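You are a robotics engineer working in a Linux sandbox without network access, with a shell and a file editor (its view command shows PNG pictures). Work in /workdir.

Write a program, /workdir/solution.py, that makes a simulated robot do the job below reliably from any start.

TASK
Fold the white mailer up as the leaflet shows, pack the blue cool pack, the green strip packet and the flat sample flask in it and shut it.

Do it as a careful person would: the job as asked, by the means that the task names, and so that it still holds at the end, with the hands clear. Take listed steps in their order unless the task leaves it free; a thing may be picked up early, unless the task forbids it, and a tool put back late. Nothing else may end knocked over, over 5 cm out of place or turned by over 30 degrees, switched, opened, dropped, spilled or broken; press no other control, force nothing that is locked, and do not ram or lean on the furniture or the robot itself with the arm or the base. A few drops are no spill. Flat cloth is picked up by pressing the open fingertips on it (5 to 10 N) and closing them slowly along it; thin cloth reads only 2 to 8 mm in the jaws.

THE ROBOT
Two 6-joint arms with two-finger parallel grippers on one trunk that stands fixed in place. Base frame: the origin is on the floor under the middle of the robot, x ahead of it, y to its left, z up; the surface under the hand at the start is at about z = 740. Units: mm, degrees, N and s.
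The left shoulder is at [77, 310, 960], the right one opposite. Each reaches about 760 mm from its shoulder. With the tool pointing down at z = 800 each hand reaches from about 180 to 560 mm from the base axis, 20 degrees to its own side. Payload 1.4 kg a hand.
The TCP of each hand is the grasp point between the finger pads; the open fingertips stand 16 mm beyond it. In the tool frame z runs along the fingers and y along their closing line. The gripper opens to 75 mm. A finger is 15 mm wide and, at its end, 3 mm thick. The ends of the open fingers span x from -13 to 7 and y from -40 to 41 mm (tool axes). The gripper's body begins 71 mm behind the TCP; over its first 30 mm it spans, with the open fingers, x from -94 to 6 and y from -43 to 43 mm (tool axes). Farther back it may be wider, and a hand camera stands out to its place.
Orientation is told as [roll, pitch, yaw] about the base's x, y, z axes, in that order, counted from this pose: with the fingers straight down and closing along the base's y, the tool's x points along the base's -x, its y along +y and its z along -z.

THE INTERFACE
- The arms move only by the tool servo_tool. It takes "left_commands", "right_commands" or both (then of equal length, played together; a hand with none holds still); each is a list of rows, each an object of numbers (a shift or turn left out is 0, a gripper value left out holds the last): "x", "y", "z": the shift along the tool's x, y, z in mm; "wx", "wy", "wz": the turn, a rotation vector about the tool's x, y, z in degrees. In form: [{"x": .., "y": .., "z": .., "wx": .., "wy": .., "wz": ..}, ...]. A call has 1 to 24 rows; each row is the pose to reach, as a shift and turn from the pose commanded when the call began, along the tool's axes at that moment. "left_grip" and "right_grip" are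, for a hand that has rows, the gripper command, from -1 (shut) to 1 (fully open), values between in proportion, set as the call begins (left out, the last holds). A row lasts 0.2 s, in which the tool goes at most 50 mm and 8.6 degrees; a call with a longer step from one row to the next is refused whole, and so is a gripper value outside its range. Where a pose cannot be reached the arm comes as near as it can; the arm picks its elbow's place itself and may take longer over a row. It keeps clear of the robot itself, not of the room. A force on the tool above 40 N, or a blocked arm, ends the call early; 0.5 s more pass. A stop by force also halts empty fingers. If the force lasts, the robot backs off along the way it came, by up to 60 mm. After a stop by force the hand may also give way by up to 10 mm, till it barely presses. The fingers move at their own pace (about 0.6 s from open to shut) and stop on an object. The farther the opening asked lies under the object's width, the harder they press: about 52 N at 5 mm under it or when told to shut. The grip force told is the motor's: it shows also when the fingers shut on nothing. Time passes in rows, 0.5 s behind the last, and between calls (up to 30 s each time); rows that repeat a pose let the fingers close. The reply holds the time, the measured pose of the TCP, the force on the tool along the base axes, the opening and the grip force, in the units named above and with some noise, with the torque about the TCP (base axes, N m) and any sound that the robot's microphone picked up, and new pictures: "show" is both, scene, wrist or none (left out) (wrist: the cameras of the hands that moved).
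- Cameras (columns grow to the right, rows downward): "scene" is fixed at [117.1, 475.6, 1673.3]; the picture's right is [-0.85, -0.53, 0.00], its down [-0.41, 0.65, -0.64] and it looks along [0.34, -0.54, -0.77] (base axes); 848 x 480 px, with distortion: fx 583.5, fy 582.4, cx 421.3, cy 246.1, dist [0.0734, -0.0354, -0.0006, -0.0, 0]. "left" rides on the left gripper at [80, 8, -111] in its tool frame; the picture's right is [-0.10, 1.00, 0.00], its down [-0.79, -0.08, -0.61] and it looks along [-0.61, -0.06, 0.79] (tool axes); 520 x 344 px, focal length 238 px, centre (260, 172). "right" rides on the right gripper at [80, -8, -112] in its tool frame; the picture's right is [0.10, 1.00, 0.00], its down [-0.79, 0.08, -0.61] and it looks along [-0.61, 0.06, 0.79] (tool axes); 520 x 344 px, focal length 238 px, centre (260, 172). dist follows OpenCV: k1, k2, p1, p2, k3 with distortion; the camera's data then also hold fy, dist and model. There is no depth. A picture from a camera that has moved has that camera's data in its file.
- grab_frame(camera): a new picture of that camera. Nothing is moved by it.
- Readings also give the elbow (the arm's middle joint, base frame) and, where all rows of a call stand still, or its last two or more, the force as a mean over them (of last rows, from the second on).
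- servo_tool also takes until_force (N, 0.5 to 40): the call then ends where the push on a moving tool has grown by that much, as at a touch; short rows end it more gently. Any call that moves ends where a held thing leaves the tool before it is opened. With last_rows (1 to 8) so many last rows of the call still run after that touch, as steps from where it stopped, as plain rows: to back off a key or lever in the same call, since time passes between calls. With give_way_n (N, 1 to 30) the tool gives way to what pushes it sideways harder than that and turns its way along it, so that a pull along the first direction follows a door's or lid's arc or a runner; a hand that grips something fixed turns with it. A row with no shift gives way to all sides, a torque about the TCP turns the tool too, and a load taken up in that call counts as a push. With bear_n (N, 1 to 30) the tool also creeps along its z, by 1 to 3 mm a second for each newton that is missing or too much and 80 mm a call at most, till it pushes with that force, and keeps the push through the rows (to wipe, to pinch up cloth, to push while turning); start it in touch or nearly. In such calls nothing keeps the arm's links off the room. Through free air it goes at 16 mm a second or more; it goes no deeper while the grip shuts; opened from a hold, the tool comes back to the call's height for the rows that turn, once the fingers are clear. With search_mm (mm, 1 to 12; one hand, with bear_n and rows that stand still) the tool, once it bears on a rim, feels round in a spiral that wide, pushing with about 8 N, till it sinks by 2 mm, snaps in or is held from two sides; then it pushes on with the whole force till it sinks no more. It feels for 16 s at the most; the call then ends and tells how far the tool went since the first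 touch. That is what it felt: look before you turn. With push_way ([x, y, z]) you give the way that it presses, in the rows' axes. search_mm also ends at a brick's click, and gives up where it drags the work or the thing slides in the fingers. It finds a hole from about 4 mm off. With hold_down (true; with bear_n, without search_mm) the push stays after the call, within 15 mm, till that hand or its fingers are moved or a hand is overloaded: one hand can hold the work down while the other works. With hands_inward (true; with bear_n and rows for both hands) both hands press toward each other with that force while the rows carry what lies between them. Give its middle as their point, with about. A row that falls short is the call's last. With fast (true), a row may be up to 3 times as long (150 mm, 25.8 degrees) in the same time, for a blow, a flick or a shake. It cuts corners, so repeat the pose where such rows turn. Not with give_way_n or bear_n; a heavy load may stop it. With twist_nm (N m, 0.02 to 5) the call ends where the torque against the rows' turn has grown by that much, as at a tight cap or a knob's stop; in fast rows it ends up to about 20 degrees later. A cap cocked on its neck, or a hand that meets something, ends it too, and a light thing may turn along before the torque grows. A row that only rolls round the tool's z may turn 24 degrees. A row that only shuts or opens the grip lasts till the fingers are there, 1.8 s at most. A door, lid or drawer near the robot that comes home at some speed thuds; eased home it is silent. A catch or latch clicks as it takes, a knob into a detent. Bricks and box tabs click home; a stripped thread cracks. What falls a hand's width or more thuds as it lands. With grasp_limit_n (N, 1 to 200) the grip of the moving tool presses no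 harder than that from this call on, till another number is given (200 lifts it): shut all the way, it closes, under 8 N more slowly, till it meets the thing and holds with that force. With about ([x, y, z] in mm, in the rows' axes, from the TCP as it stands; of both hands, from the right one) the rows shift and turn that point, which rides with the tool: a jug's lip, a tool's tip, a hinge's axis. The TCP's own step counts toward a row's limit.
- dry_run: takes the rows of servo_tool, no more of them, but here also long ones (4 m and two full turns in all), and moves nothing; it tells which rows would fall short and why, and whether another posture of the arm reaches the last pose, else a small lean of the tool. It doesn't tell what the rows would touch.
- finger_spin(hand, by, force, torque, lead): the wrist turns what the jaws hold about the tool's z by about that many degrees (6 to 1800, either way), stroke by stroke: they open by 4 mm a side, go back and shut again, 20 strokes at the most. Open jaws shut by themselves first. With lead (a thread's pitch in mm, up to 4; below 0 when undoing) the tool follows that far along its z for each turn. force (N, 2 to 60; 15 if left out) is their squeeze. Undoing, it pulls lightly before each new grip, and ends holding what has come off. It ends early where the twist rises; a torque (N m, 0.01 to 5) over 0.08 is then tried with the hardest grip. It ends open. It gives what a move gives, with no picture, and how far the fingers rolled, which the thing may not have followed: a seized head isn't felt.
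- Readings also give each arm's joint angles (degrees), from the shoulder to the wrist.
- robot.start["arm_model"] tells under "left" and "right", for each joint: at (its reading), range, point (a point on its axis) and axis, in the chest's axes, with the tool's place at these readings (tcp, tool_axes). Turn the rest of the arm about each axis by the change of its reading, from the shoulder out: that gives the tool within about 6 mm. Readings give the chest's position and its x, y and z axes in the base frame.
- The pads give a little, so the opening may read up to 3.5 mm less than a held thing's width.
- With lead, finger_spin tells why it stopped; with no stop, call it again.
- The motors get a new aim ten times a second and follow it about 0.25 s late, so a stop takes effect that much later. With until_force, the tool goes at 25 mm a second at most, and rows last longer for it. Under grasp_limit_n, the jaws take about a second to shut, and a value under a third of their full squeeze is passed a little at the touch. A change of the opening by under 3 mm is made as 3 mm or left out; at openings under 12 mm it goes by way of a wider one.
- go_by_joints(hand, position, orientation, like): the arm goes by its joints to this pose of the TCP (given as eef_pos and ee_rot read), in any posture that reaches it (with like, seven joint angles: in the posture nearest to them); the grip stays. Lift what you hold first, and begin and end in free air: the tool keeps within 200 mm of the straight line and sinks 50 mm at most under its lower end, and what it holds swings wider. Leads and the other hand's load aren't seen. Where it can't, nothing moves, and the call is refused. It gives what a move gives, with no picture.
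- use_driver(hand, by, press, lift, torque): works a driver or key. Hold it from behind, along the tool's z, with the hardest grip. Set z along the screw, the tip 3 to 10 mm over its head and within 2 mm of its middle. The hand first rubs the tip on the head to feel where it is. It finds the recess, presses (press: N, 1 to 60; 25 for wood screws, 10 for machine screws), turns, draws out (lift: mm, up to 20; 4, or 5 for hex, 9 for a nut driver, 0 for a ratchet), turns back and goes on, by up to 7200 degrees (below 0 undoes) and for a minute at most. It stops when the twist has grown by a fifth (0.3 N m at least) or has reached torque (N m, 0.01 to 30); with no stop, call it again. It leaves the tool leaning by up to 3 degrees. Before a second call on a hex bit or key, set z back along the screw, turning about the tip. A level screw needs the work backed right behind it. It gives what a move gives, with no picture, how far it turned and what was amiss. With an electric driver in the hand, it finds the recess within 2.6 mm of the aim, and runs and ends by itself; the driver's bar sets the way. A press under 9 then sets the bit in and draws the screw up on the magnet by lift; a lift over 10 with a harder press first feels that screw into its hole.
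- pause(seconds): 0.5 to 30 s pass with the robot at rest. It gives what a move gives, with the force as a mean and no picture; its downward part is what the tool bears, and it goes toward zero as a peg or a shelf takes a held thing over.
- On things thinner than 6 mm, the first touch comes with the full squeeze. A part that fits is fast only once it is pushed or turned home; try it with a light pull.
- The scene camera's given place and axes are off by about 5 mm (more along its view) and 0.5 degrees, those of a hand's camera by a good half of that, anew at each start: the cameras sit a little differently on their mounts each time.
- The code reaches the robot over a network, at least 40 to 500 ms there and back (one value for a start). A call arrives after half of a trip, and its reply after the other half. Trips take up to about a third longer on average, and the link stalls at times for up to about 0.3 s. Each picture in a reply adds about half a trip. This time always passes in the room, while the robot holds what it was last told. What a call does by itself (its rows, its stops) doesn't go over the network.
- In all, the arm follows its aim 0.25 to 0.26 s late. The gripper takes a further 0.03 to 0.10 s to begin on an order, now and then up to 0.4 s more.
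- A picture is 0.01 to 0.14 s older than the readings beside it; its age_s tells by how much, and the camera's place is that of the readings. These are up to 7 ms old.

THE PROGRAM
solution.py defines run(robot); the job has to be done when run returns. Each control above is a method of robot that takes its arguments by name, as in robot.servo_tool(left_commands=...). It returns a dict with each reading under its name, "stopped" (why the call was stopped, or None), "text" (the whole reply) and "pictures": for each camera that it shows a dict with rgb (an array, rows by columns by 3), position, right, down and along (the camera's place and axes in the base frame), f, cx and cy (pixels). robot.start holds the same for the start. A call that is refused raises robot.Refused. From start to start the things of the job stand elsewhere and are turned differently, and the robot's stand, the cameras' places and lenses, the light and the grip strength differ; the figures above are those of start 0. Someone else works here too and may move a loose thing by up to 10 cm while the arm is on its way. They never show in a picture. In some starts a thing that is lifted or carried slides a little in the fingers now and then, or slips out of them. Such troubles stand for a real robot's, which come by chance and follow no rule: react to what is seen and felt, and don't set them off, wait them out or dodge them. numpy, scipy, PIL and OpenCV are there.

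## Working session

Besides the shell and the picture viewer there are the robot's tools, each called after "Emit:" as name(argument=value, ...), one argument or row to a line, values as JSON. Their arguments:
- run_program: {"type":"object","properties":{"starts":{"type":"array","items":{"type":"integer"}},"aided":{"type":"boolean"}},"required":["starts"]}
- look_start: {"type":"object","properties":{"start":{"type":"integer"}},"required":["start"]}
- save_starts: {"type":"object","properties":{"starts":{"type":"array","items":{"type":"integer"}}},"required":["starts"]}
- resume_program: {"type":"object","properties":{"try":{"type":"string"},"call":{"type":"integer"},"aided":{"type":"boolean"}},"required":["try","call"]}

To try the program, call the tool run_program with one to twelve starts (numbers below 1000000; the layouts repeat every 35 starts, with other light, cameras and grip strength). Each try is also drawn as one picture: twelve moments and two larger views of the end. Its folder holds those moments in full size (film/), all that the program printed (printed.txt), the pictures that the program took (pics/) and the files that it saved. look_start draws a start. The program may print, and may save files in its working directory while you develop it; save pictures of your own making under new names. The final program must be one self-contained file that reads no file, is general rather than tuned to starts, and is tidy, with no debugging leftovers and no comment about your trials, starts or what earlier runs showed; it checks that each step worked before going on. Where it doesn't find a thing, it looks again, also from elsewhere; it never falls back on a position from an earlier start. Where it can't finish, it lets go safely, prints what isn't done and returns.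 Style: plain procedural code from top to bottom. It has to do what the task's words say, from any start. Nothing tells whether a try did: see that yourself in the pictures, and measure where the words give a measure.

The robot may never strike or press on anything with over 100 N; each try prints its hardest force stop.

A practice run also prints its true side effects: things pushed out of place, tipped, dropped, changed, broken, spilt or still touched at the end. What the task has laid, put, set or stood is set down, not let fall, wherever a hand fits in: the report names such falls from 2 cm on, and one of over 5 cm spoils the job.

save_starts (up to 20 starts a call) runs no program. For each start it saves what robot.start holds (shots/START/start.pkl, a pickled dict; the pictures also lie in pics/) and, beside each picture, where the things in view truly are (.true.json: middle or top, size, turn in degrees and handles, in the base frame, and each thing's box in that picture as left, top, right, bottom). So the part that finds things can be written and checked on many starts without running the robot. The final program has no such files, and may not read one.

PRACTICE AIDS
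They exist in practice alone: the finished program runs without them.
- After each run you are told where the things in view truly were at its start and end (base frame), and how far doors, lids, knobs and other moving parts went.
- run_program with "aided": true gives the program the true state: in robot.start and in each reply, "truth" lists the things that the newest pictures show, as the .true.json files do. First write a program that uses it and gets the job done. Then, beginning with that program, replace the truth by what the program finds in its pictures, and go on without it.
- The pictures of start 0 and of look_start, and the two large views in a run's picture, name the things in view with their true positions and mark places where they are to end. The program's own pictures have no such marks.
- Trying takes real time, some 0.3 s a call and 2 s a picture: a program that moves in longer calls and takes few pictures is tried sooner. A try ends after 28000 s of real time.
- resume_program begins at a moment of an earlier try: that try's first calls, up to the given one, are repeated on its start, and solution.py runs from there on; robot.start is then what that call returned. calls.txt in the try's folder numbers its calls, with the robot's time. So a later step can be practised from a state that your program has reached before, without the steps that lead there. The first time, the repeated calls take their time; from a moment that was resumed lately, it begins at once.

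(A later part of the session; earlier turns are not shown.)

```bash
cd /workdir/dev; cat main.py
```

```text
"""Fold the white mailer, pack the cool pack, the strip packet and the flask in it, and shut it."""
from collections import namedtuple
from types import SimpleNamespace

import cv2
import numpy as np
from scipy.spatial.transform import Rotation

TABLE = 740.0
LEFT, RIGHT = -1, 1
NAME = {LEFT: "left", RIGHT: "right"}
S = SimpleNamespace()


class Failed(Exception):
    pass


# ---------------------------------------------------------------- geometry

def vec(*v):
    return np.array(v, float)


def unit(v):
    v = np.array(v, float)
    return v / np.linalg.norm(v)


def sin(a):
    return np.sin(np.radians(a))


def cos(a):
    return np.cos(np.radians(a))


def atan(y, x):
    return np.degrees(np.arctan2(y, x))


def wrap(a):
    return (a + 180) % 360 - 180


def turn(v):
    """Rotation matrix of a rotation vector in degrees."""
    return cv2.Rodrigues(np.radians(np.array(v, float)))[0]


def turn_of(R):
    return np.degrees(Rotation.from_matrix(R).as_rotvec())


def rx(a):
    return turn((a, 0, 0))


def ry(a):
    return turn((0, a, 0))


def rz(a):
    return turn((0, 0, a))


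def attitude(along, camera):
    """Tool axes with the fingers pointing along one direction and the camera's side facing another."""
    z = unit(along)
    x = unit(vec(*camera) - z * (z @ vec(*camera)))
    return np.c_[x, np.cross(z, x), z]


def leaning(heading, lean, roll=0):
    """Fingers that point down and by `lean` toward `heading`; with no roll the camera trails."""
    return rz(heading) @ ry(-lean) @ rz(roll) @ DOWN


DOWN = np.diag([-1.0, 1.0, -1.0])

# ---------------------------------------------------------------- the arms

LOW = vec(-148, -88, 2, -88, 2, -118)
HIGH = vec(173, 118, 175, 88, 178, 118)
STIFFNESS = vec(60, 68, 60, 12, 11.3, 9)  # N m per radian
FRICTION = vec(.3, .5, .5, .4, .4, .3)  # degrees by which a joint trails its command
FLANGE = np.array([[0, 0, 1.0], [0, 1, 0], [-1, 0, 0]])
TIP = vec(0, 0, 16)
HAND_CORNERS = np.array([(x, y * s, z) for s in (1, -1) for x, y, z in (
    (104, 22, -104), (104, 22, -138), (70, 22, -104), (8, 43, -60), (8, 43, -101), (-94, 43, -50), (-94, 43, -101),
    (-44, 32, -190), (-12, 0, -190))], float)


def shoulder(hand):
    return vec(60, -300 * hand, 960)


def chain(hand, q):
    """The tool's place and axes, and a point and the axis of each joint."""
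    R = rz(hand * q[0])
    p0 = shoulder(hand)
    p1 = p0 + R @ vec(20, 0, 0)
    axes = [vec(0, 0, hand)] + [R[:, 1]] * 3
    R = R @ ry(q[1])
    p2 = p1 + R @ vec(0, 0, 264)
    R = R @ ry(q[2] - 90)
    p3 = p2 + R @ vec(245, 0, 60)
    R = R @ ry(q[3])
    p4 = p3 + R @ vec(74, 0, 0)
    axes.append(-hand * R[:, 2])
    R = R @ rz(-hand * (q[4] - 90))
    axes.append(hand * R[:, 0])
    R = R @ rx(hand * q[5])
    return p4 + R @ vec(166.3, 0, -44), R @ FLANGE, np.array([p0, p1, p2, p3, p4, p4]), np.array(axes)


def joints(hand, p, R):
    """Joint angles for a tool pose, and how many degrees they keep from their limits."""
    w = p - R @ vec(44, 0, 166.3) - shoulder(hand)
    azimuth = atan(w[1], w[0])
    M = rz(-azimuth) @ R @ FLANGE.T
    swing = np.degrees(np.arcsin(np.clip(M[1, 0], -1, 1)))
    pitch = wrap(atan(-M[2, 0], M[0, 0]) - 90) + 90
    N = (ry(pitch) @ rz(swing)).T @ M
    u, v = np.hypot(w[0], w[1]) - 20 - 74 * cos(pitch), w[2] + 74 * sin(pitch)
    span, upper, fore = np.hypot(u, v), 264, np.hypot(245, 60)
    bend = np.degrees(np.arccos(np.clip((span ** 2 - upper ** 2 - fore ** 2) / (2 * upper * fore), -1, 1)))
    lift = atan(u, v) - atan(fore * sin(bend), upper + fore * cos(bend))
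    elbow = bend + atan(60, 245)
    q = vec(hand * azimuth, lift, elbow, pitch - lift - elbow + 90, 90 - hand * swing, hand * atan(N[2, 1], N[1, 1]))
    return q, min((q - LOW).min(), (HIGH - q).min(), (upper + fore - span) / 2)


def read_pose(hand):
    R = Rotation.from_euler("xyz", S.reply[NAME[hand] + "_ee_rot"], degrees=True).as_matrix() @ DOWN
    return vec(*S.reply[NAME[hand] + "_eef_pos"]), R


def read_joints(hand):
    return joints(hand, *read_pose(hand))[0]


def joint_error(hand):
    """True minus read joint angles: the joints' offsets and the first joint's play."""
    return S.offset[hand] + vec(S.play[hand] * S.slack[hand], 0, 0, 0, 0, 0)


def true_pose(hand):
    return chain(hand, read_joints(hand) + joint_error(hand))[:2]


def width(hand):
    return S.reply[NAME[hand] + "_width"]


# A waypoint: where a point of the tool is to be, the tool's axes, the force that it is to exert,
# that point in tool axes, and the longest step of a row on the way there.
Way = namedtuple("Way", "at R force point step")


def way(at, R, force=(0, 0, 0), point=TIP, step=45):
    return Way(vec(*at), R, vec(*force), vec(*point), step)


def box_way(at, R, force=(0, 0, 0), point=TIP, step=45):
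    """The same, given in the mailer's frame."""
    M = rz(S.box[2])
    return way(from_box(at), M @ R, M @ vec(*force), point, step)


def from_box(at):
    return vec(S.box[0], S.box[1], TABLE) + rz(S.box[2]) @ vec(*at)


def to_box(at):
    return rz(-S.box[2]) @ (at - vec(S.box[0], S.box[1], TABLE))


def point_now(hand, point=TIP):
    p, R = true_pose(hand)
    return p + R @ vec(*point)


def way_joints(hand, w):
    """Joint angles for a waypoint, and how well they keep from their limits and the hand from the trunk."""
    p = w.at - w.R @ w.point
    q, margin = joints(hand, p, w.R)
    corners = HAND_CORNERS @ w.R.T + p
    from_trunk = np.maximum(corners[:, 0] - 160, np.abs(corners[:, 2] - 821) - 41).min()
    return q, min(margin, from_trunk / 3)


def between(a, b, n):
    start = a.at + a.R @ (b.point - a.point)
    spin = turn_of(a.R.T @ b.R)
    return [Way(start + (b.at - start) * t, a.R @ turn(spin * t), a.force + (b.force - a.force) * t, b.point, b.step)
            for t in np.arange(1, n + 1) / n]


def rows_between(a, b):
    far = np.linalg.norm(b.at - a.at - a.R @ (b.point - a.point)) + 3 * np.linalg.norm(b.force - a.force)
    spin = np.linalg.norm(turn_of(a.R.T @ b.R))
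    return between(a, b, max(1, int(np.ceil(max(far / b.step, spin / (15 if b.step >= 30 else 8)) - .01))))


def command_for(hand, w):
    """The pose to command so that the soft, rubbing, miscalibrated arm gets to a waypoint with its force."""
    q = way_joints(hand, w)[0]
    points, axes = chain(hand, q)[2:]
    give = np.degrees(np.cross(axes, (w.at - points) / 1000) @ w.force / STIFFNESS)
    S.drift[hand] = np.clip(S.drift[hand] + (q - S.last_joints[hand]) / .4, -1, 1)
    S.last_joints[hand] = q
    S.slack[hand] = np.clip(-S.drift[hand][0] - give[0] / .15, -1, 1)
    q = q + give + FRICTION * S.drift[hand] - joint_error(hand)
    if w.force.any():
        q[2] = max(q[2], 20)
    return chain(hand, np.clip(q, np.maximum(LOW + 1, (-200, -200, 18, -200, -200, -200)), HIGH - 1))[:2]


def move(ways, grips=None, dwell=0, **options):
    """Takes each hand through its waypoints, all hands together; grips are openings in mm."""
    paths = {}
    for hand, hand_ways in ways.items():
        paths[hand] = []
        for w in hand_ways:
            for row in rows_between(S.aim[hand], w):
                paths[hand].append(command_for(hand, row))
            S.aim[hand] = w
    for hand in grips or {}:
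        paths.setdefault(hand, [])
    count = max(1, max(len(path) for path in paths.values()) + dwell)
    for hand, path in paths.items():
        path += [path[-1] if path else S.command[hand]] * (count - len(path))
    for first in range(0, count, 24):
        call, fast = dict(options), False
        for hand, path in paths.items():
            p0, R0 = S.command[hand]
            rows = []
            for p, R in path[first:first + 24]:
                fast |= np.linalg.norm(p - S.command[hand][0]) > 48
                fast |= np.linalg.norm(turn_of(S.command[hand][1].T @ R)) > 8.4
                rows.append(dict(zip(("x", "y", "z", "wx", "wy", "wz"), map(float, (*R0.T @ (p - p0), *turn_of(R0.T @ R))))))
                S.command[hand] = p, R
            call[NAME[hand] + "_commands"] = rows
            if hand in (grips or {}):
                call[NAME[hand] + "_grip"] = float(np.clip(grips[hand] / 37.5 - 1, -1, 1))
        if fast:
            call["fast"] = True
        S.reply = S.robot.servo_tool(**call)
        S.heard += S.reply["text"]
        if S.reply["stopped"] or "out of reach" in S.reply["text"]:
            for hand in paths:
                take_pose_as_aim(hand)
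            return False
    return True


def take_pose_as_aim(hand):
    S.command[hand] = read_pose(hand)
    S.last_joints[hand] = read_joints(hand) + joint_error(hand)
    S.aim[hand] = way(point_now(hand), true_pose(hand)[1])


def begin(robot):
    S.robot, S.reply, S.heard = robot, robot.start, ""
    S.offset = {hand: np.zeros(6) for hand in NAME}
    S.drift = {hand: np.zeros(6) for hand in NAME}
    S.play = {hand: .3 for hand in NAME}
    S.slack = {hand: 0.0 for hand in NAME}
    S.command, S.aim, S.last_joints = {}, {}, {}
    S.folds = {name: 0.0 for name in PANELS if name != "base"}
    S.tone = {hand: unit((15, 11, 7)) for hand in NAME}
    S.mount = {hand: told_mount(hand, robot.start["pictures"][NAME[hand]]) for hand in NAME}
    S.box = vec(420, 0, 0)
    S.doubt = np.diag(vec(300, 300, 180, *[1, 1, 1.5, 2.5, 2.5, 2.5, .3] * 2) ** 2)
    for hand in NAME:
        take_pose_as_aim(hand)


# ---------------------------------------------------------------- the mailer
# Its frame: the origin under the middle of the base, x to its right, y toward the lid.

CARD = 2.6
Panel = namedtuple("Panel", "parent hinge axis outline")


def mirrored(half):
    return np.array(half + [(-x, y) for x, y in half[::-1] if x], float)


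PANELS = {
    "base": Panel(None, (0, 0), (1, 0), mirrored([(98.2, 54), (98.2, -54)])),
    "front": Panel("base", (0, -54), (-1, 0), mirrored([(96, -54), (96, -117), (10, -117), (7, -110), (0, -107)])),
    "back": Panel("base", (0, 54), (1, 0), mirrored([(96, 117), (96, 54)])),
    "lid": Panel("back", (0, 117), (1, 0), mirrored([(88.4, 221.5), (88.4, 117)])),
    "flap": Panel("lid", (0, 221.5), (1, 0),
                  mirrored([(62, 277.5), (70, 276), (77, 271.5), (81.5, 265), (83, 257), (83, 221.5)])),
}
for side in NAME:
    ear = np.array([(95, 114.5), (120, 113), (144, 99), (144, 60), (141, 57), (95, 57)])
    for name, parent, x, outline in (
            ("front ear", "front", 95, ear[::-1] * (1, -1)),
            ("back ear", "back", 95, ear),
            ("outer", "base", 98.2, [(98.2, 55.3), (162, 55.3), (162, -55.3), (98.2, -55.3)]),
            ("top", ("outer", side), 161.2, [(161.2, 52), (168.2, 52), (168.2, -52), (161.2, -52)]),
            ("inner", ("top", side), 168.2, [(168.2, 51.8), (227.5, 49), (227.5, -49), (168.2, -51.8)]),
            ("wing", "lid", 87, [(87, 215.8), (140.5, 196), (140.5, 164), (132, 151), (122, 139), (110, 128.5),
                                 (98, 121.5), (87, 119)])):
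        PANELS[name, side] = Panel(parent, (side * x, 0), (0, -side), (np.array(outline) * (side, 1))[::side])


def panel_frames(folds):
    """For each panel, the turn and shift that take a point of the flat blank to its folded place."""
    frames = {"base": (np.eye(3), np.zeros(3))}
    for name, panel in PANELS.items():
        if panel.parent:
            R, p = frames[panel.parent]
            hinge, fold = vec(*panel.hinge, CARD / 2), turn(vec(*panel.axis, 0) * folds.get(name, 0))
            frames[name] = R @ fold, p + R @ (hinge - fold @ hinge)
    return frames


def on_panel(name, x, y, folds, above=0):
    R, p = panel_frames(folds)[name]
    return R @ vec(x, y, CARD / 2 + above) + p


def lineage(name):
    return [name] + lineage(PANELS[name].parent) if name else []


def rim_samples(outline, step=6):
    """Points along an outline and its direction there."""
    samples = []
    for a, b in zip(outline, np.roll(outline, -1, 0)):
        n = int(np.linalg.norm(b - a) / step + .3)
        samples += [(*(a + (b - a) * (k + .5) / n), *unit(b - a)) for k in range(n)]
    return np.array(samples)


RIMS = {name: rim_samples(panel.outline) for name, panel in PANELS.items()}

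# ---------------------------------------------------------------- pictures

# `contrast` is each pixel's distance from the table's colour, `table` marks the pixels that have that colour.
Shot = namedtuple("Shot", "hand joints slack opening f centre rgb contrast table")
FINGER_EDGE = np.array([(6, .1, 16), (6, 1.8, 16), (6.8, 5.6, -11.6), (6.8, 22.8, -51.5)])


def shot_of(hand, picture):
    rgb = cv2.GaussianBlur(picture["rgb"].astype(np.float32), (0, 0), .7)
    r, g, b = rgb.transpose(2, 0, 1)
    brown = (r > 1.45 * b) & (r > 1.12 * g) & (r < 1.75 * g) & (g > 1.1 * b) & (r > 45)
    if brown.sum() > 3000:
        S.tone[hand] = unit(np.median(rgb[brown], 0))
    contrast = np.linalg.norm(np.cross(rgb, S.tone[hand]), axis=2).astype(np.float32)
    table = (contrast < .13 * np.linalg.norm(rgb, axis=2)) & (r > 35)
    return Shot(hand, read_joints(hand), S.slack[hand], width(hand), picture["f"], vec(picture["cx"], picture["cy"]),
                rgb, contrast, table)


def snap(hand):
    return shot_of(hand, S.robot.grab_frame(camera=NAME[hand])["pictures"][NAME[hand]])


def told_mount(hand, picture):
    p, R = read_pose(hand)
    u, _, v = np.linalg.svd(np.c_[picture["right"], picture["down"], picture["along"]])
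    return R.T @ (picture["position"] - p), R.T @ u @ v


def shot_chain(shot):
    play = vec(S.play[shot.hand] * shot.slack, 0, 0, 0, 0, 0)
    return chain(shot.hand, shot.joints + S.offset[shot.hand] + play)


def camera_of(shot):
    p, R = shot_chain(shot)[:2]
    place, axes = S.mount[shot.hand]
    return p + R @ place, R @ axes


def project(shot, camera, points):
    seen = (points - camera[0]) @ camera[1]
    return shot.centre + shot.f * seen[..., :2] / np.maximum(seen[..., 2:], 5)


def sample(image, uv):
    return cv2.remap(image, uv[..., 0].astype(np.float32), uv[..., 1].astype(np.float32), cv2.INTER_LINEAR)


def robust_step(J, misses, scale, information, so_far):
    """A Gauss-Newton step that discounts outliers, and the information that the measurements add."""
    step = np.zeros(J.shape[1])
    for _ in range(6):
        weights = 1 / (1 + ((misses - J @ step) / scale) ** 2) ** 2
        gained = J.T @ (J * weights[:, None])
        step = np.linalg.solve(gained + information, J.T @ (weights * misses) - information @ so_far)
    return step, gained


def find_mount(shot):
    """Corrects the camera's place on the hand from the outline of the open fingers against the white card."""
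    grey = shot.rgb.mean(2)
    place, axes = S.mount[shot.hand]
    edge = FINGER_EDGE + (0, shot.opening / 2, 0)
    stretches = [(a * (1, s, 1), b * (1, s, 1), s, n)
                 for s in (1, -1) for a, b, n in zip(edge, edge[1:], (6, 12, 16))]
    points = np.array([a + (b - a) * (k + 2) / (n + 3) for a, b, s, n in stretches for k in range(n)])
    along = np.array([unit(b - a) * s for a, b, s, n in stretches for k in range(n)])
    tips = np.array([(6, s * (shot.opening / 2 + .9), 16) for s in (1, -1)])
    found = []
    for u, v in project(shot, (place, axes), tips).astype(int):
        patch = grey[v - 14:v + 22, u - 14:u + 15]
        labels = cv2.connectedComponents((patch < np.percentile(patch, (10, 90)).mean()).astype(np.uint8))[1]
        if np.percentile(patch[0], 20) < 2 * np.percentile(patch, 5) or not labels[-1].any():
            return None
        rows, columns = np.nonzero(labels == np.bincount(labels[-1][labels[-1] > 0]).argmax())
        found.append((u - 14 + columns[rows <= rows.min() + 1].mean(), v - 14.5 + rows.min()))

    def slopes(at, shift):
        return np.stack([project(shot, (place + shift + e * .01, axes), at) - project(shot, (place + shift, axes), at)
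                         for e in np.eye(3)], -1) / .01

    shift = np.zeros(3)
    for _ in range(3):
        misses = (found - project(shot, (place + shift, axes), tips)).ravel()
        shift += robust_step(slopes(tips, shift).reshape(4, 3), misses, 100, np.eye(3) * .02, shift)[0]
    coarse = shift.copy()
    for reach in (5, 3, 2):
        uv = project(shot, (place + shift, axes), points)
        normal = normals(project(shot, (place + shift, axes), points + along * .1) - uv)
        offsets = np.arange(-reach - .5, reach + .51, .25)
        values = sample(grey, uv[:, None] + normal[:, None] * offsets[:, None])
        rise = np.maximum(values[:, 4:] - values[:, :-4], 0)
        peak = np.maximum(rise - .6 * rise.max(1, keepdims=True), 0) + 1e-9
        clear = rise.max(1) > 8
        J = np.einsum("nij,ni->nj", slopes(points, shift), normal)
        shift += robust_step(J[clear], (peak @ offsets[2:-2] / peak.sum(1))[clear], 1, np.eye(3) * .05, shift - coarse)[0]
    return shift + (1, 0, -2.5) if np.linalg.norm(shift) < 12 else None


def normals(directions):
    return np.c_[directions[:, 1], -directions[:, 0]] / (np.linalg.norm(directions, axis=1)[:, None] + 1e-9)


def find_edges(shot, uv, normal, reach):
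    """How far along each outward normal a thing gives way to the table, and whether it does."""
    offsets = np.arange(-reach - 3, reach + 3.01, .5)
    lines = uv[:, None] + normal[:, None] * offsets[:, None]
    contrast, table = sample(shot.contrast, lines), sample(shot.table.astype(np.float32), lines)
    drop = (contrast[:, 5:-7] - contrast[:, 7:-5]) * (contrast[:, 1:-11] > 30) * (table[:, 12:] > .5)
    n, k = np.arange(len(uv)), np.argmax(drop * np.exp(-.5 * (offsets[6:-6] / reach) ** 2), 1)
    k = np.clip(k, 1, drop.shape[1] - 2)
    before, at, after = drop[n, k - 1], drop[n, k], drop[n, k + 1]
    fine = np.clip((before - after) / (2 * (before - 2 * at + after) - 1e-6), -1, 1)
    return offsets[6:-6][k] + fine / 2, at > 7


def placed_panels(box, folds, eye):
    """Each panel's axes, and the place of its origin on the face that is turned to the eye."""
    M, placed = rz(box[2]), {}
    for name, (R, p) in panel_frames(folds).items():
        R, p = M @ R, M @ p + (box[0], box[1], TABLE)
        placed[name] = R, p + R[:, 2] * CARD * (R[:, 2] @ (eye - p) > 0)
    return placed


def silhouette(polygons, shape):
    mask = np.zeros(shape, np.uint8)
    for polygon in polygons:
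        cv2.fillPoly(mask, [np.round(np.clip(polygon, -4000, 4000) * 8).astype(np.int32)], 1, shift=3)
    return mask


def outlines(placed):
    return [PANELS[name].outline @ R[:, :2].T + p for name, (R, p) in placed.items()]


def mailer_rim(shot, camera, folds):
    """The points of the mailer's silhouette in a picture: place, pixel, outward normal and panel."""
    placed = placed_panels(S.box, folds, camera[0])
    names = [name for name in placed for _ in RIMS[name]]
    points = np.concatenate([RIMS[name][:, :2] @ R[:, :2].T + p for name, (R, p) in placed.items()])
    along = np.concatenate([RIMS[name][:, 2:] @ R[:, :2].T for name, (R, p) in placed.items()])
    uv = project(shot, camera, points)
    normal = normals(project(shot, camera, points + along) - uv)
    covered = silhouette([project(shot, camera, o) for o in outlines(placed)], shot.table.shape).astype(np.float32)
    ahead, behind = (sample(covered, uv[:, None] + normal[:, None] * vec(2, 3.5, 5)[:, None] * s) for s in (1, -1))
    normal[ahead[:, 0] > behind[:, 0]] *= -1
    keep = (np.minimum(ahead.max(1), behind.max(1)) < .3) & (np.abs(ahead[:, 0] - behind[:, 0]) > .6)
    keep &= (np.abs(uv - shot.centre) < shot.centre - 3).all(1) & ((points - camera[0]) @ camera[1][:, 2] > 40)
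    return points[keep], uv[keep], normal[keep], [name for name, kept in zip(names, keep) if kept]


def state_of(hand):
    """Where a hand's six joint offsets and its play lie in the estimated state, after the mailer's x, y and yaw."""
    return np.arange(7) + (3 if hand == LEFT else 10)


def fit_mailer(shot, loose=None, reaches=(10, 7, 5, 3, 2), guess=None):
    """Fits the mailer's outline to a picture: a Kalman update of its pose, of the arm's errors and of
    the loose folds (name: doubt in degrees). A guess is the pose at which the mailer seems to lie.
    Returns how many points of the outline were found."""
    hand, loose = shot.hand, loose or {}
    information = np.diag(1 / vec(*np.ones(17), 1.2, 1.2, 1.2, .4, .4, .4, *loose.values()) ** 2)
    information[:17, :17] = np.linalg.inv(S.doubt)
    so_far, found, targets = np.zeros(len(information)), 0, None
    if guess is not None:
        flat = np.c_[np.concatenate([rim[::4, :2] for rim in RIMS.values()]), np.zeros(sum(len(rim[::4]) for rim in RIMS.values()))]
        targets = project(shot, camera_of(shot), flat @ rz(guess[2]).T + (guess[0], guess[1], TABLE))
        near = (np.abs(targets - shot.centre) < shot.centre).all(1)
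        flat, targets = flat[near], targets[near]
    for reach in (0, 0, 0) * (guess is not None) + tuple(reaches):
        p, R, pivots, axes = shot_chain(shot)
        tip, (eye, lens) = p + R @ TIP, camera_of(shot)
        camera = tip + turn(so_far[20:23]) @ (eye - tip) + so_far[17:20], turn(so_far[20:23]) @ lens
        if reach:
            points, uv, normal, names = mailer_rim(shot, camera, S.folds)
            if len(points) < 10:
                return 0
            misses, clear = find_edges(shot, uv, normal, reach)
        else:
            points = np.tile(flat @ rz(S.box[2]).T + from_box((0, 0, 0)), (2, 1))
            normal, names = np.repeat(np.eye(2), len(flat), 0), ["base"] * len(points)
            misses = ((np.tile(targets, (2, 1)) - project(shot, camera, points)) * normal).sum(1)
            clear = np.ones(len(points), bool)
        here = project(shot, camera, points)
        slope = np.stack([((project(shot, camera, points + e * .1) - here) * normal).sum(1) / .1 for e in np.eye(3)], 1)

        def swing(axis, pivot):
            return np.radians(np.cross(points - pivot, slope) @ axis)

        J = np.zeros((len(points), len(so_far)))
        J[:, :3] = np.c_[slope[:, :2], swing(vec(0, 0, 1), from_box((0, 0, 0)))]
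        J[:, state_of(hand)] = -np.c_[np.transpose([swing(*joint) for joint in zip(axes, pivots)]),
                                      swing(axes[0], pivots[0]) * shot.slack]
        J[:, 17:23] = -np.c_[slope, np.transpose([swing(e, tip) for e in np.eye(3)])]
        placed = placed_panels(S.box, S.folds, eye)
        for k, name in enumerate(loose):
            R, p = placed[name]
            rides = [name in lineage(n) for n in names]
            J[:, 23 + k] = swing(R[:, :2] @ PANELS[name].axis, p + R[:, :2] @ PANELS[name].hinge) * rides
        step, gained = robust_step(J[clear], misses[clear], max(reach / 3, .8) if reach else 1000, information, so_far)
        found = int((clear & (np.abs(misses - J @ step) < 1.2)).sum())
        so_far += step
        S.box = S.box + step[:3]
        for h in NAME:
            S.offset[h], S.play[h] = S.offset[h] + step[state_of(h)[:6]], S.play[h] + step[state_of(h)[6]]
        for k, name in enumerate(loose):
            S.folds[name] += step[23 + k]
    S.doubt = np.linalg.inv(information + gained)[:17, :17]
    S.wobble = so_far[17:23]
    return found


def doubt_mailer(shift, yaw):
    """Notes that the mailer may have moved."""
    S.doubt[:3, :3] += np.diag(vec(shift, shift, yaw) ** 2)


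def from_above(shot, image, middle, half, cell, height=0.0):
    """A picture redrawn as a square map of the table: rows along x, columns along y."""
    steps = np.arange(-half, half + 1) * cell
    grid = np.stack(np.broadcast_arrays(middle[0] + steps[:, None], middle[1] + steps, TABLE + height), -1)
    return sample(image.astype(np.float32), project(shot, camera_of(shot), grid))


def search_mailer(shot, middle, reach, yaws, cell=4.0):
    """The pose near `middle` at which the mailer's silhouette best matches the gap in the table's colour."""
    eye, half, spare = camera_of(shot)[0], int(320 / cell), int(reach / cell)
    table = from_above(shot, shot.table, middle, half + spare, cell)
    best = -1, None
    for yaw in yaws:
        shadows = [(eye + (o - eye) * (eye[2] - TABLE) / np.maximum(eye[2] - o[:, 2:], 20))[:, :2]
                   for o in outlines(placed_panels((middle[0], middle[1], yaw), S.folds, eye))]
        shape = silhouette([(o - middle[:2])[:, ::-1] / cell + half for o in shadows], (2 * half + 1,) * 2)
        blurred = cv2.GaussianBlur(shape.astype(np.float32), (0, 0), 12 / cell)
        pattern = np.where(shape, -.1 - 2 * (1 - blurred), 2 * blurred).astype(np.float32)
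        _, score, _, (column, row) = cv2.minMaxLoc(cv2.matchTemplate(table, pattern, cv2.TM_CCORR))
        if score > best[0]:
            best = score, vec(middle[0] + (row - spare) * cell, middle[1] + (column - spare) * cell, yaw)
    return best[0] * cell ** 2 / 10, best[1]


# ---------------------------------------------------------------- looking about

def home(hand):
    return way((290, -290 * hand, TABLE + 190), DOWN)


def reachable(hand, ways, margin=3):
    return all(way_joints(hand, w)[1] > margin for w in ways)


def view_way(hand, target, R, distance, slant=18):
    """Puts the hand's camera at a distance from a target, which it sees at a slant from the fingers' direction."""
    return way(target - R @ vec(-sin(slant), 0, cos(slant)) * distance, R, point=S.mount[hand][0])


def heading_from_shoulder(hand, at):
    return atan(at[1] - shoulder(hand)[1], at[0] - shoulder(hand)[0])


def look(hand, loose=None, search=0):
    """Refits the mailer to a new picture, after a search that many mm round its expected place if asked."""
    shot = snap(hand)
    guess = search_mailer(shot, S.box, search, S.box[2] + np.arange(-1, 1.01, 3 / search ** .6) * search / 4)[1] if search else None
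    return fit_mailer(shot, loose, guess=guess)


def find_blank():
    shots = [shot_of(hand, S.robot.start["pictures"][NAME[hand]]) for hand in NAME]
    score, pose, shot = max(((*search_mailer(shot, vec(420, 0), 240, np.arange(-180, 180, 6)), shot) for shot in shots),
                            key=lambda found: found[0])
    S.box = pose
    return fit_mailer(shot) > 70


def calibrate(hand):
    """Views the flat blank from several postures, which tells the arm's errors and the camera's place."""
    middle = from_box((0, 10, 0))
    heading = heading_from_shoulder(hand, middle)
    shifts = []
    for lean, roll, distance, slant in ((5, 0, 300, 18), (15, -70, 280, 18), (35, 0, 260, 18), (15, 70, 280, 18),
                                        (5, 0, 205, 38), (10, 30 * hand, 205, 38)):
        views = [view_way(hand, middle, leaning(heading, lean + more, roll), distance, slant) for more in range(0, 40, 5)]
        views = [w for w in views if reachable(hand, [w]) and (w.at + w.R @ (TIP - w.point))[2] > TABLE + 35]
        if not views:
            continue
        move({hand: [views[0]._replace(step=70)]}, {hand: 75}, dwell=1)
        shot = snap(hand)
        shifts += [shift for shift in [find_mount(shot)] if shift is not None]
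        yield shot
    if shifts:
        S.mount[hand] = S.mount[hand][0] + np.median(shifts, 0), S.mount[hand][1]


def survey():
    if not find_blank():
        raise Failed("the mailer was not found")
    for hand in NAME:
        move({-hand: [home(-hand)]})
        for shot in list(calibrate(hand)):
            fit_mailer(shot, guess=search_mailer(shot, S.box, 40, S.box[2] + np.arange(-9, 10, 3))[1])
```

```bash
cd /workdir/dev; cat common.py harness.py build.py x2.py
```

```text
def tilted(toward_x, toward_y, camera):
    """Fingers that point down, their tips leading by these angles; the camera's side faces a heading."""
    return attitude((np.tan(np.radians(toward_x)), np.tan(np.radians(toward_y)), -1), (cos(camera), sin(camera), 0))


def raised(w, height, step=45):
    return w._replace(at=w.at + (0, 0, height), force=np.zeros(3), step=step)


def pushing(w, *force):
    return w._replace(force=rz(S.box[2]) @ vec(*force))


def easy(hand, at):
    """An attitude in which the hand reaches a place with its fingers as upright as may be."""
    far = np.linalg.norm((at - shoulder(hand))[:2])
    heading = heading_from_shoulder(hand, at)
    lean = np.interp(far, (400, 720), (0, 52))
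    return leaning(heading, lean, np.interp(far, (330, 450), (50, 0)) * hand - heading * .5)


def poses_between(start, goal, n):
    return [start + t * vec(*(goal - start)[:2], wrap(goal[2] - start[2])) for t in np.linspace(0, 1, n + 1)]


def press_spots(names, poses):
    """For each hand the best place on the named flat panels to drag the mailer through these poses by."""
    flat = silhouette([(PANELS[name].outline + 300) / 4 for name in names], (150, 150))
    spots = np.argwhere(cv2.erode(cv2.dilate(flat, np.ones((3, 3))), np.ones((9, 9))))[:, ::-1] * 4.0 - 300
    paths = np.array([spots @ rz(pose[2])[:2, :2].T + pose[:2] for pose in poses])
    chosen = {}
    for hand in NAME:
        far = np.linalg.norm(paths - shoulder(hand)[:2], axis=2).max(0)
        aside = (-hand * (paths[..., 1] - np.array(poses)[:, 1:2])).min(0)
        fit = (paths[..., 0].min(0) > max(S.edge + 20, 255)) & (far < 610)
        chosen[hand] = np.argmax(np.where(fit, np.minimum(aside, 130 + aside / 10) - np.maximum(far - 480, 0) / 4, -1e6))
        if not fit.any():
            return None
    apart = paths[:, chosen[LEFT], 1] - paths[:, chosen[RIGHT], 1]
    return {hand: paths[:, chosen[hand]] for hand in NAME} if apart.min() > 175 else None


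def slide_to(goal, names, press=8):
    """Drags and turns the mailer to a pose, in strokes of two fingertips pressed on its flat panels."""
    for _ in range(8):
        spin = wrap(goal[2] - S.box[2])
        if abs(spin) < 5 and np.linalg.norm((goal - S.box)[:2]) < 15:
            return
        for most in (100, 80, 65, 50, 35, 20, 0):
            end = vec(goal[0], goal[1], S.box[2] + np.clip(spin * 1.12, -most, most))
            poses = poses_between(S.box, end, int(max(abs(end[2] - S.box[2]) / 7, np.linalg.norm((end - S.box)[:2]) / 22)) + 2)
            paths = press_spots(names, poses)
            if paths:
                break
        else:
            raise Failed("the mailer lies out of reach")
        ways = {}
        for hand, path in paths.items():
            path = np.c_[path, np.full(len(path), TABLE + CARD)]
            down = way(path[0], easy(hand, path[0]), (0, 0, -press), step=20)
            ways[hand] = [raised(down, 60, 70), raised(down, 12), down] + [
                way(b, easy(hand, b), unit(b - a) * press * .75 + (0, 0, -press), step=60) for a, b in zip(path, path[1:])]
        move({hand: ways[hand][:2] for hand in NAME}, {hand: 0 for hand in NAME})
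        move({hand: ways[hand][2:] for hand in NAME})
        move({hand: [raised(S.aim[hand], 0), raised(S.aim[hand], 70)] for hand in NAME})
        S.box = end
        doubt_mailer(20, 8)
        for hand in NAME:
            look(hand, search=50)


# ================================================================ dev harness
import os, pickle, glob, time, re, traceback
np.set_printoptions(precision=1, suppress=True, linewidth=200)
ORDER = ['front wall', 'back wall', 'lid', 'tuck flap'] + [s + ' ' + n for s in ('left', 'right') for n in ('front ear', 'back ear', 'outer wall', 'wall top', 'inner wall', 'lid wing')]
SHORT = ['F', 'B', 'Lid', 'Tk'] + [s + n for s in 'lr' for n in ('fe', 'be', 'O', 'T', 'I', 'W')]
KEYS = ['front', 'back', 'lid', 'flap'] + [(n, s) for s in (-1, 1) for n in ('front ear', 'back ear', 'outer', 'top', 'inner', 'wing')]
D = SimpleNamespace(n=0, T={}, t=0, f=None, t0=time.time(), verbose=True, fits=[])
START = int((re.findall(r'start(\d+)', os.getcwd()) or [0])[-1])


def log(*a):
    print(f'[{D.n} {D.t:.0f}s]', *a, file=D.f, flush=True)


def tbox():
    m = D.T['white mailer']
    return vec(*m['centre'][:2], m['yaw'])


def tfolds():
    return {k: D.T['white mailer ' + n]['now'] for k, n in zip(KEYS, ORDER) if 'white mailer ' + n in D.T}


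def tline():
    if 'white mailer' not in D.T:
        return ''
    m = D.T['white mailer']
    return f"box {m['centre'][0]:.0f} {m['centre'][1]:.0f} {m['yaw']:.0f}" + (f" tilt{m['tilt']}" if m['tilt'] else '') + ' ' + ' '.join(
        f"{k}={D.T['white mailer ' + n]['now']:.0f}" for k, n in zip(SHORT, ORDER) if 'white mailer ' + n in D.T and abs(D.T['white mailer ' + n]['now']) > 1.5)


def tip_line(h):
    M = rz(-S.box[2])
    return f"{'LR'[h > 0]} aim{to_box(S.aim[h].at + S.aim[h].R @ (TIP - S.aim[h].point)).round().astype(int)} tip{to_box(point_now(h)).round().astype(int)} F{(M @ vec(*S.reply[NAME[h] + '_ft_force'])).round().astype(int)} w{width(h):.0f}"


class Proxy:
    def __init__(s, robot):
        s.robot, s.start, s.Refused = robot, robot.start, robot.Refused
        s.note(robot.start)

    def note(s, r):
        for t in r.get('truth') or []:
            D.T[t['name']] = t
        D.t = r.get('t', D.t)

    def __getattr__(s, name):
        def call(**kw):
            r = getattr(s.robot, name)(**kw)
            D.n += 1
            s.note(r)
            if name == 'servo_tool':
                S.reply = r
                snd = [l[:90] for l in r['text'].split('\n') if re.search('sound|heard|click|thud|short', l)]
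                if D.verbose or r['stopped'] or snd:
                    log(*[tip_line(h) for h in NAME if NAME[h] + '_commands' in kw], '|', tline(), *snd, *(['STOP ' + r['stopped'][:80]] if r['stopped'] else []))
            return r
        return call


def save(tag=''):
    os.makedirs('st', exist_ok=True)
    d = {k: v for k, v in S.__dict__.items() if k != 'robot'}
    d['reply'] = {k: v for k, v in S.reply.items() if k != 'pictures'}
    d['aim'] = {h: tuple(w) for h, w in S.aim.items()}
    pickle.dump((d, D.T), open(f'st/{D.n}.pkl', 'wb'))
    log('SAVE', tag, f'real {time.time() - D.t0:.0f}s', tline())


def setup(robot, res=None):
    D.f = open('log.txt', 'w')
    if res:
        d, D.T = pickle.load(open(glob.glob(f'/workdir/runs/{res[0]}')[0] + f'/st/{res[1]}.pkl', 'rb'))
        S.__dict__.update(d)
        S.aim = {h: Way(*w) for h, w in S.aim.items()}
        D.n = res[1]
        S.robot = Proxy(robot)
    else:
        begin(Proxy(robot))


def scene(tag=''):
    S.robot.grab_frame(camera='scene')
    log('SCENE', tag, tline())


_fit = fit_mailer


def fit_mailer(shot, loose=None, *a, **kw):
    before = S.box.copy()
    p0 = shot_chain(shot)[0]
    n = _fit(shot, loose, *a, **kw)
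    if 'white mailer' in D.T:
        D.fits.append(dict(n=D.n, hand=shot.hand, q=shot.joints, slack=shot.slack, opening=shot.opening, box=tbox(), folds=tfolds(), mount=S.mount[shot.hand], est=S.box.copy(), rgb=shot.rgb.astype(np.uint8)))
        pickle.dump(D.fits[-1], open(f'fit{len(D.fits)}.pkl', 'wb'))
    e = S.box - tbox() if 'white mailer' in D.T else S.box
    log('FIT', 'LR'[shot.hand > 0], n, 'dbox', S.box - before, 'err', vec(e[0], e[1], wrap(e[2])), 'dtcp', shot_chain(shot)[0] - p0, 'wob', getattr(S, 'wobble', ''),
        *[f'{k}={S.folds[k]:.0f}/{tfolds().get(k)}' for k in loose or {}])
    return n
DRY = False
import sys
src=open('/workdir/dev/main.py').read()
if len(sys.argv)>1:
    src+=open('/workdir/dev/harness.py').read()+'\n\n'+open('/workdir/dev/common.py').read()+'\n\n'+open(sys.argv[1]).read()
compile(src,'s','exec'); open('/workdir/solution.py','w').write(src)
def run(robot):
    setup(robot)
    D.verbose = False
    survey()
    S.edge = 230
    move({h: [home(h)] for h in NAME})
    slide_to(vec(415, 5, -42), list(PANELS))
    if DRY: S.box = vec(415, 5, -42)
    save('slid')
    D.verbose = True
    kind, N, step = [('edge', 7, 22), ('pad', 7, 22), ('edge', 9, 35), ('back', 7, 35)][START // 35 % 4]
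    log(kind, N, step)
    hold = box_way((-35, -20, CARD), tilted(0, 18, -150), step=12)
    opening = 20 * (kind == 'pad')
    A = leaning(-70, 6, 180 if kind == 'edge' else 90) if kind != 'edge' else attitude(leaning(-75, 6)[:, 2], (cos(-75), sin(-75), 0))
    pad = vec(7, 0, 16) if kind == 'edge' else vec(0, opening / 2 * np.sign(A[1, 1]), 16)
    lift = lambda t, n, p, drop=2: box_way(on_panel('back', -114, 203, {'back': t}) - (0, 0, drop), A, rx(t) @ vec(.3 * n, -n, p), pad, step=50)
    land = box_way((-118, 216, 0), A, point=pad, step=12)
    move({RIGHT: [raised(hold, 60, 70), raised(hold, 12)], LEFT: [raised(land, 60, 70), raised(land, 12)]}, {RIGHT: 0, LEFT: opening})
    move({RIGHT: [pushing(hold, 0, 0, -17)], LEFT: [pushing(land, 0, 0, -3)]})
    move({LEFT: [lift(0, N, -2)._replace(step=20)]})
    move({LEFT: [lift(t, N, min(1.9, .3 * t)) for t in np.linspace(0, 40, int(105 / step) + 2)[1:]]})
    move({LEFT: [lift(t, N * .7, 1.9) for t in (48, 56)]})
    scene()
    move({LEFT: [lift(t, n, 0) for t, n in ((45, 2), (32, 0), (18, 0))] + [box_way((-130, 235, 70), A, point=pad)]})
    scene()
    save('lifted1')
    if not DRY and tfolds()['back'] < 10: return
    hold = box_way((200, 0, CARD), tilted(0, 28, -100), step=12)
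    A = tilted(20, 0, 180)
    sweep = lambda t, r=190: box_way(on_panel('back', np.interp(t, (40, 90), (-50, 0)), 54 + r, {'back': t}, -4), A, rx(t) @ vec(0, 0, 1.5), step=25)
    move({RIGHT: [raised(S.aim[RIGHT], 40), raised(hold, 40, 70), raised(hold, 12), pushing(hold, 0, 0, -17)],
          LEFT: [box_way((-150, 285, 50), A), box_way((-50, 285, 45), A)]}, {RIGHT: 0, LEFT: 0})
    for ts in ((15, 25, 35, 45, 60), (70, 80, 90, 100, 110), (120, 130, 140, 150), (165,)):
        move({LEFT: [sweep(t) for t in ts]})
    scene()
    move({LEFT: [sweep(t)._replace(step=45) for t in (145, 130, 115, 100)] + [sweep(85, 215), sweep(80, 250)]})
    scene()
    save('swept')
```

```bash
cd /workdir/dev; cat geo.py dry.py mont.py tr.py t1.py; ls ../start0/pics ../shots/27 ../shots/27/pics
```

```text
from main import *
from scipy.spatial import cKDTree
np.set_printoptions(precision=1,suppress=True,linewidth=170)
def boxpts(lo,hi,d=7):
    g=[np.linspace(a,b,max(2,int((b-a)/d)+1)) for a,b in zip(lo,hi)]
    P=np.stack(np.meshgrid(*g,indexing='ij'),-1).reshape(-1,3)
    return P[(np.isclose(P,lo)|np.isclose(P,hi)).any(1)]
def cyl(a,b,r,d=9):
    a,b=vec(*a),vec(*b); z=unit(b-a); x=unit(np.cross(z,(.3,.5,.8))); y=np.cross(z,x)
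    return np.array([a+(b-a)*t+r*(x*cos(k)+y*sin(k)) for t in np.linspace(0,1,int(np.linalg.norm(b-a)/d)+2) for k in np.arange(0,360,20)])
def finger(s,w):
    P=[]
    for z in np.r_[np.arange(16,-50,-3),-51,-56,-60]:
        xf=np.interp(-z,[-16,-8,28,42,50,60],[-8,-14,-45,-70,-94,-94]); t=np.interp(-z,[-16,12,52],[2,5.6,23])
        for x in np.linspace(7,xf,int((7-xf)/4)+2):
            for y in ((0,t) if xf<x<7 and z>-59 else np.linspace(0,t,int(t/4)+2)): P.append((x,s*(w/2+y),z))
    return np.array(P)
_H={}
def toolpts(w):
    w=round(w)
    if w not in _H: _H[w]={'f+':finger(1,w),'f-':finger(-1,w),'body':np.r_[boxpts((-88,-43,-101),(8,43,-60)),cyl((-44,0,-100),(-44,0,-195),31),boxpts((-95,-22,-125),(-75,22,-95))],
      'cam':np.r_[boxpts((-14,-6,-128),(78,6,-116)),boxpts((70,-22,-138),(104,22,-104))]}
    return _H[w]
def handpts(hand,w,opening):
    p=w.at-w.R@w.point; q,m=joints(hand,p,w.R); _,_,pts,ax=chain(hand,q)
    D={k:v@w.R.T+p for k,v in toolpts(opening).items()}
    up=-hand*ax[4]
    D['wrist']=np.r_[cyl(pts[4]+up*30,pts[4]+up*85,32),cyl(pts[3]-ax[3]*35,pts[3]+ax[3]*35,35)]
    D['arm']=np.r_[cyl(pts[2],pts[3],36,15),cyl(pts[1],pts[2],36,20)]
    return D,q,m
def polydist(P,poly):
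    a=poly; e=np.roll(poly,-1,0)-a; d=P[:,None,:2]-a
    t=np.clip((d*e).sum(-1)/(e*e).sum(-1),0,1); dd=np.linalg.norm(d-t[...,None]*e,axis=-1).min(1)
    c=((a[:,1]>P[:,None,1])!=(a[:,1]+e[:,1]>P[:,None,1]))&(d[...,0]<e[:,0]*d[...,1]/(e[:,1]+1e-12))
    return np.where(c.sum(1)%2==1,0,dd)
def nm(k): return k if isinstance(k,str) else 'LR'[k[1]>0]+k[0].replace(' ','')
def check(hands,folds,tag='',near=12,quiet=False):
    """hands: {hand:(way,opening)}"""
    F=panel_frames(folds); out=tag; clouds={}; worst=99
    for h,(w,o) in hands.items():
        D,q,m=handpts(h,w,o); clouds[h]=np.concatenate(list(D.values())); worst=min(worst,m)
        out+=f' | {"LR"[h>0]} m={m:.0f}'+(f' q={np.round(q).astype(int)}' if m<6 else '')
        for part,P in D.items():
            if P[:,2].min()-TABLE<near and part[0]!='f': out+=f' {part}/table={P[:,2].min()-TABLE:.0f}'
            if part!='arm':
                d=np.linalg.norm(np.maximum(0,np.c_[P[:,0]-160,np.abs(P[:,2]-821)-41]),axis=1).min()
                if d<25: out+=f' {part}/plank={d:.0f}'
            B=(P-vec(S.box[0],S.box[1],TABLE))@rz(S.box[2])
            for k,(R,p) in F.items():
                L=(B-p)@R; L=L[np.abs(L[:,2]-1.3)<near+2]
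                if not len(L) or (part[0]=='f' and abs(R[2,2]-1)<1e-3 and abs(p[2])<.1): continue
                d=np.hypot(polydist(L,PANELS[k].outline),np.maximum(0,np.abs(L[:,2]-1.3)-1.3)).min()
                if d<near: out+=f' {part}/{nm(k)}={d:.0f}'
    if len(clouds)==2:
        d=cKDTree(clouds[1]).query(clouds[-1])[0].min(); out+=f' | hands={d:.0f}'
    if not quiet: print(out)
    return worst
def draw(hands,folds,views=((0,90),(0,15)),size=330,scale=.62,centre=(0,20,60)):
    ims=[]; F=panel_frames(folds)
    for az,el in views:
        V=np.array([[cos(az),sin(az),0],[-sin(az)*sin(el),cos(az)*sin(el),cos(el)],[sin(az)*cos(el),-cos(az)*cos(el),sin(el)]])
        im=np.full((size,size,3),255,np.uint8); pr=lambda P:(((P-vec(*centre))@V.T)[:,:2]*(scale,-scale)+size/2).astype(np.int32)
        for h,(w,o) in hands.items():
            for part,P in handpts(h,w,o)[0].items():
                col={'f':(0,0,200) if h<0 else (200,0,0),'c':(0,160,0)}.get(part[0],(170,170,170))
                for u,v in pr((P-vec(S.box[0],S.box[1],TABLE))@rz(S.box[2])):
                    if 0<=u<size and 0<=v<size: im[v,u]=col
        for k,(R,p) in F.items():
            o=PANELS[k].outline; cv2.polylines(im,[pr(np.c_[o,np.full(len(o),1.3)]@R.T+p)],True,(0,0,0),1)
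        ims.append(im)
    return np.concatenate(ims,0)
def clear(h,w,o,foldlist,other=None):
    """(joint margin, clearance to folded panels/table/plank, distance to other cloud)"""
    D,q,m=handpts(h,w,o); c=99
    if m<-5: return m,0,0
    P=np.concatenate([v for k,v in D.items()]); B=(P-vec(S.box[0],S.box[1],TABLE))@rz(S.box[2])
    c=min(c,min(v[:,2].min() for k,v in D.items() if k[0]!='f')-TABLE)
    N=np.concatenate([v for k,v in D.items() if k!='arm']); c=min(c,np.linalg.norm(np.maximum(0,np.c_[N[:,0]-160,np.abs(N[:,2]-821)-41]),axis=1).min())
    for folds in foldlist:
        for k,(R,p) in panel_frames(folds).items():
            if k in folds.get('skip',()) or (abs(R[2,2]-1)<1e-3 and abs(p[2])<.1): continue
            L=(B-p)@R; o_=PANELS[k].outline; L=L[(np.abs(L[:,2]-1.3)<min(c,40)+2)&(L[:,:2]>o_.min(0)-c).all(1)&(L[:,:2]<o_.max(0)+c).all(1)]
            if len(L): c=min(c,np.hypot(polydist(L,o_),np.maximum(0,np.abs(L[:,2]-1.3)-1.3)).min())
    return m,c,(cKDTree(other).query(P[::3])[0].min() if other is not None else 99)
def cloud(h,w,o): return np.concatenate(list(handpts(h,w,o)[0].values()))
def tilt(ax,ay,roll):
    """fingers down, tip leading by ax toward +X and ay toward +Y; camera toward the heading `roll`"""
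    return attitude((np.tan(np.radians(ax)),np.tan(np.radians(ay)),-1),(cos(roll),sin(roll),0))
# runs solution.py against a fake robot that follows commands exactly (no pictures): catches slips in the code, limits and arm-arm meetings
import sys,os,pickle,numpy as np
os.makedirs('/tmp/dry_start27',exist_ok=True); os.chdir('/tmp/dry_start27'); sys.path.insert(0,'/workdir'); sys.path.insert(0,'/workdir/dev')
import solution as M, geo
from scipy.spatial.transform import Rotation as Ro
from scipy.spatial import cKDTree
class Fake:
    Refused=RuntimeError
    def __init__(s):
        s.start=pickle.load(open('/workdir/shots/27/start.pkl','rb')); s.r=dict(s.start); s.r['text']=''; s.r['stopped']=None; s.t=0; s.cmd=None
    def servo_tool(s,**k):
        rows=len(k.get('left_commands') or k['right_commands']); worst={}; gap=(999,)
        for i in range(rows):
            now={}
            for h,n in M.NAME.items():
                p,R=s.cmd[h]
                if n+'_commands' in k:
                    r=k[n+'_commands'][i]; p,R=p+R@[r['x'],r['y'],r['z']],R@M.turn([r['wx'],r['wy'],r['wz']])
                    q,m=M.way_joints(h,M.way(p,R,point=(0,0,0)))
                    if m<worst.get(n,(6,))[0]: worst[n]=(round(m),i+1,q.round())
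                now[h]=p,R
            C={h:geo.handpts(h,geo.way(*now[h],point=(0,0,0)),s.r[M.NAME[h]+'_width'])[0] for h in now}
            if np.linalg.norm(now[1][0]-now[-1][0])<420:
                T=cKDTree(np.concatenate([v[::3] for v in C[1].values()]))
                gap=min([gap]+[(round(T.query(v[::3],distance_upper_bound=60)[0].min().clip(0,999)),i+1,kk) for kk,v in C[-1].items()])
        s.cmd=now; s.r=dict(s.r)
        if worst or gap[0]<25: print('call',M.D.n+1,worst,'gap',gap)
        for h,n in M.NAME.items():
            if n+'_commands' in k:
                w=M.S.aim[h]; p,R=M.chain(h,M.way_joints(h,w)[0]-M.joint_error(h))[:2]
                s.r[n+'_eef_pos']=p; s.r[n+'_ee_rot']=Ro.from_matrix(R@M.DOWN).as_euler('xyz',degrees=True)
                if n+'_grip' in k: s.r[n+'_width']=(k[n+'_grip']+1)*37.5
        s.t+=rows*.2+.7; s.r['t']=s.t; s.r['text']=''; s.r['stopped']=None; return s.r
    def grab_frame(s,camera): return {'pictures':s.start['pictures']}
    def pause(s,seconds): return s.r
M.look=lambda *a,**k: 200
M.fit_mailer=lambda *a,**k: 200
_setup=M.setup
def setup(robot,res=None):
    _setup(robot,res)
    if res: robot.r=dict(M.S.reply)
    robot.cmd=dict(M.S.command)
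M.setup=setup; M.DRY=True
if __name__=='__main__':
    f=Fake(); M.run(f); print('sim time',f.t,'calls',M.D.n)
import sys, cv2, numpy as np
def mont(files, cols, out, scale=1.0, labels=None, crop=None):
    ims=[]
    for i,f in enumerate(files):
        im=cv2.imread(f) if isinstance(f,str) else f.copy()
        if crop: im=im[crop[1]:crop[3],crop[0]:crop[2]]
        im=cv2.resize(im,None,fx=scale,fy=scale,interpolation=cv2.INTER_AREA if scale<1 else cv2.INTER_CUBIC)
        if labels: cv2.putText(im,str(labels[i]),(4,18),0,0.6,(0,0,255),2)
        ims.append(im)
    h=max(i.shape[0] for i in ims); w=max(i.shape[1] for i in ims)
    rows=(len(ims)+cols-1)//cols
    M=np.zeros((rows*h,cols*w,3),np.uint8)
    for i,im in enumerate(ims):
        M[(i//cols)*h:(i//cols)*h+im.shape[0],(i%cols)*w:(i%cols)*w+im.shape[1]]=im
    cv2.imwrite(out,M)
import json,pickle,numpy as np
def truth(i):
    T={}
    for c in ('scene','left','right'):
        for t in json.load(open(f'/workdir/shots/{i}/pics/000_{c}.true.json'))['things']:
            T.setdefault(t['name'],t)
    return T
def start(i): return pickle.load(open(f'/workdir/shots/{i}/start.pkl','rb'))
from main import *; from tr import *; import time
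np.set_printoptions(precision=1,suppress=True,linewidth=170)
for i in range(35):
    begin(SimpleNamespace(start=start(i))); m=truth(i)['white mailer']; T=vec(*m['centre'][:2],m['yaw']); out=f'{i}'
    t=time.time()
    shots={h:shot_of(h,start(i)['pictures'][NAME[h]]) for h in NAME}
    res={h:search_mailer(shots[h],vec(420,0),200,np.arange(-180,180,6)) for h in NAME}
    for h in NAME: e=res[h][1]-T; e[2]=wrap(e[2]); out+=f' | {res[h][0]:.0f} {e}'
    h=max(NAME,key=lambda h:res[h][0]); S.box=res[h][1]; n=fit_mailer(shots[h]); 
    g=search_mailer(shots[-h],S.box,70,S.box[2]+np.arange(-9,10,3)); n2=fit_mailer(shots[-h],guess=g[1])
    e=S.box-T; e[2]=wrap(e[2]); print(out,n,n2,e,np.sqrt(np.diag(S.doubt)[:3]),'%.1f'%(time.time()-t))
../shots/27:
pics
start.pkl

../shots/27/pics:
000_left.json
000_left.png
000_left.true.json
000_right.json
000_right.png
000_right.true.json
000_scene.json
000_scene.png
000_scene.true.json

../start0/pics:
000_left.json
000_left.png
000_right.json
000_right.png
000_scene.json
000_scene.png
```

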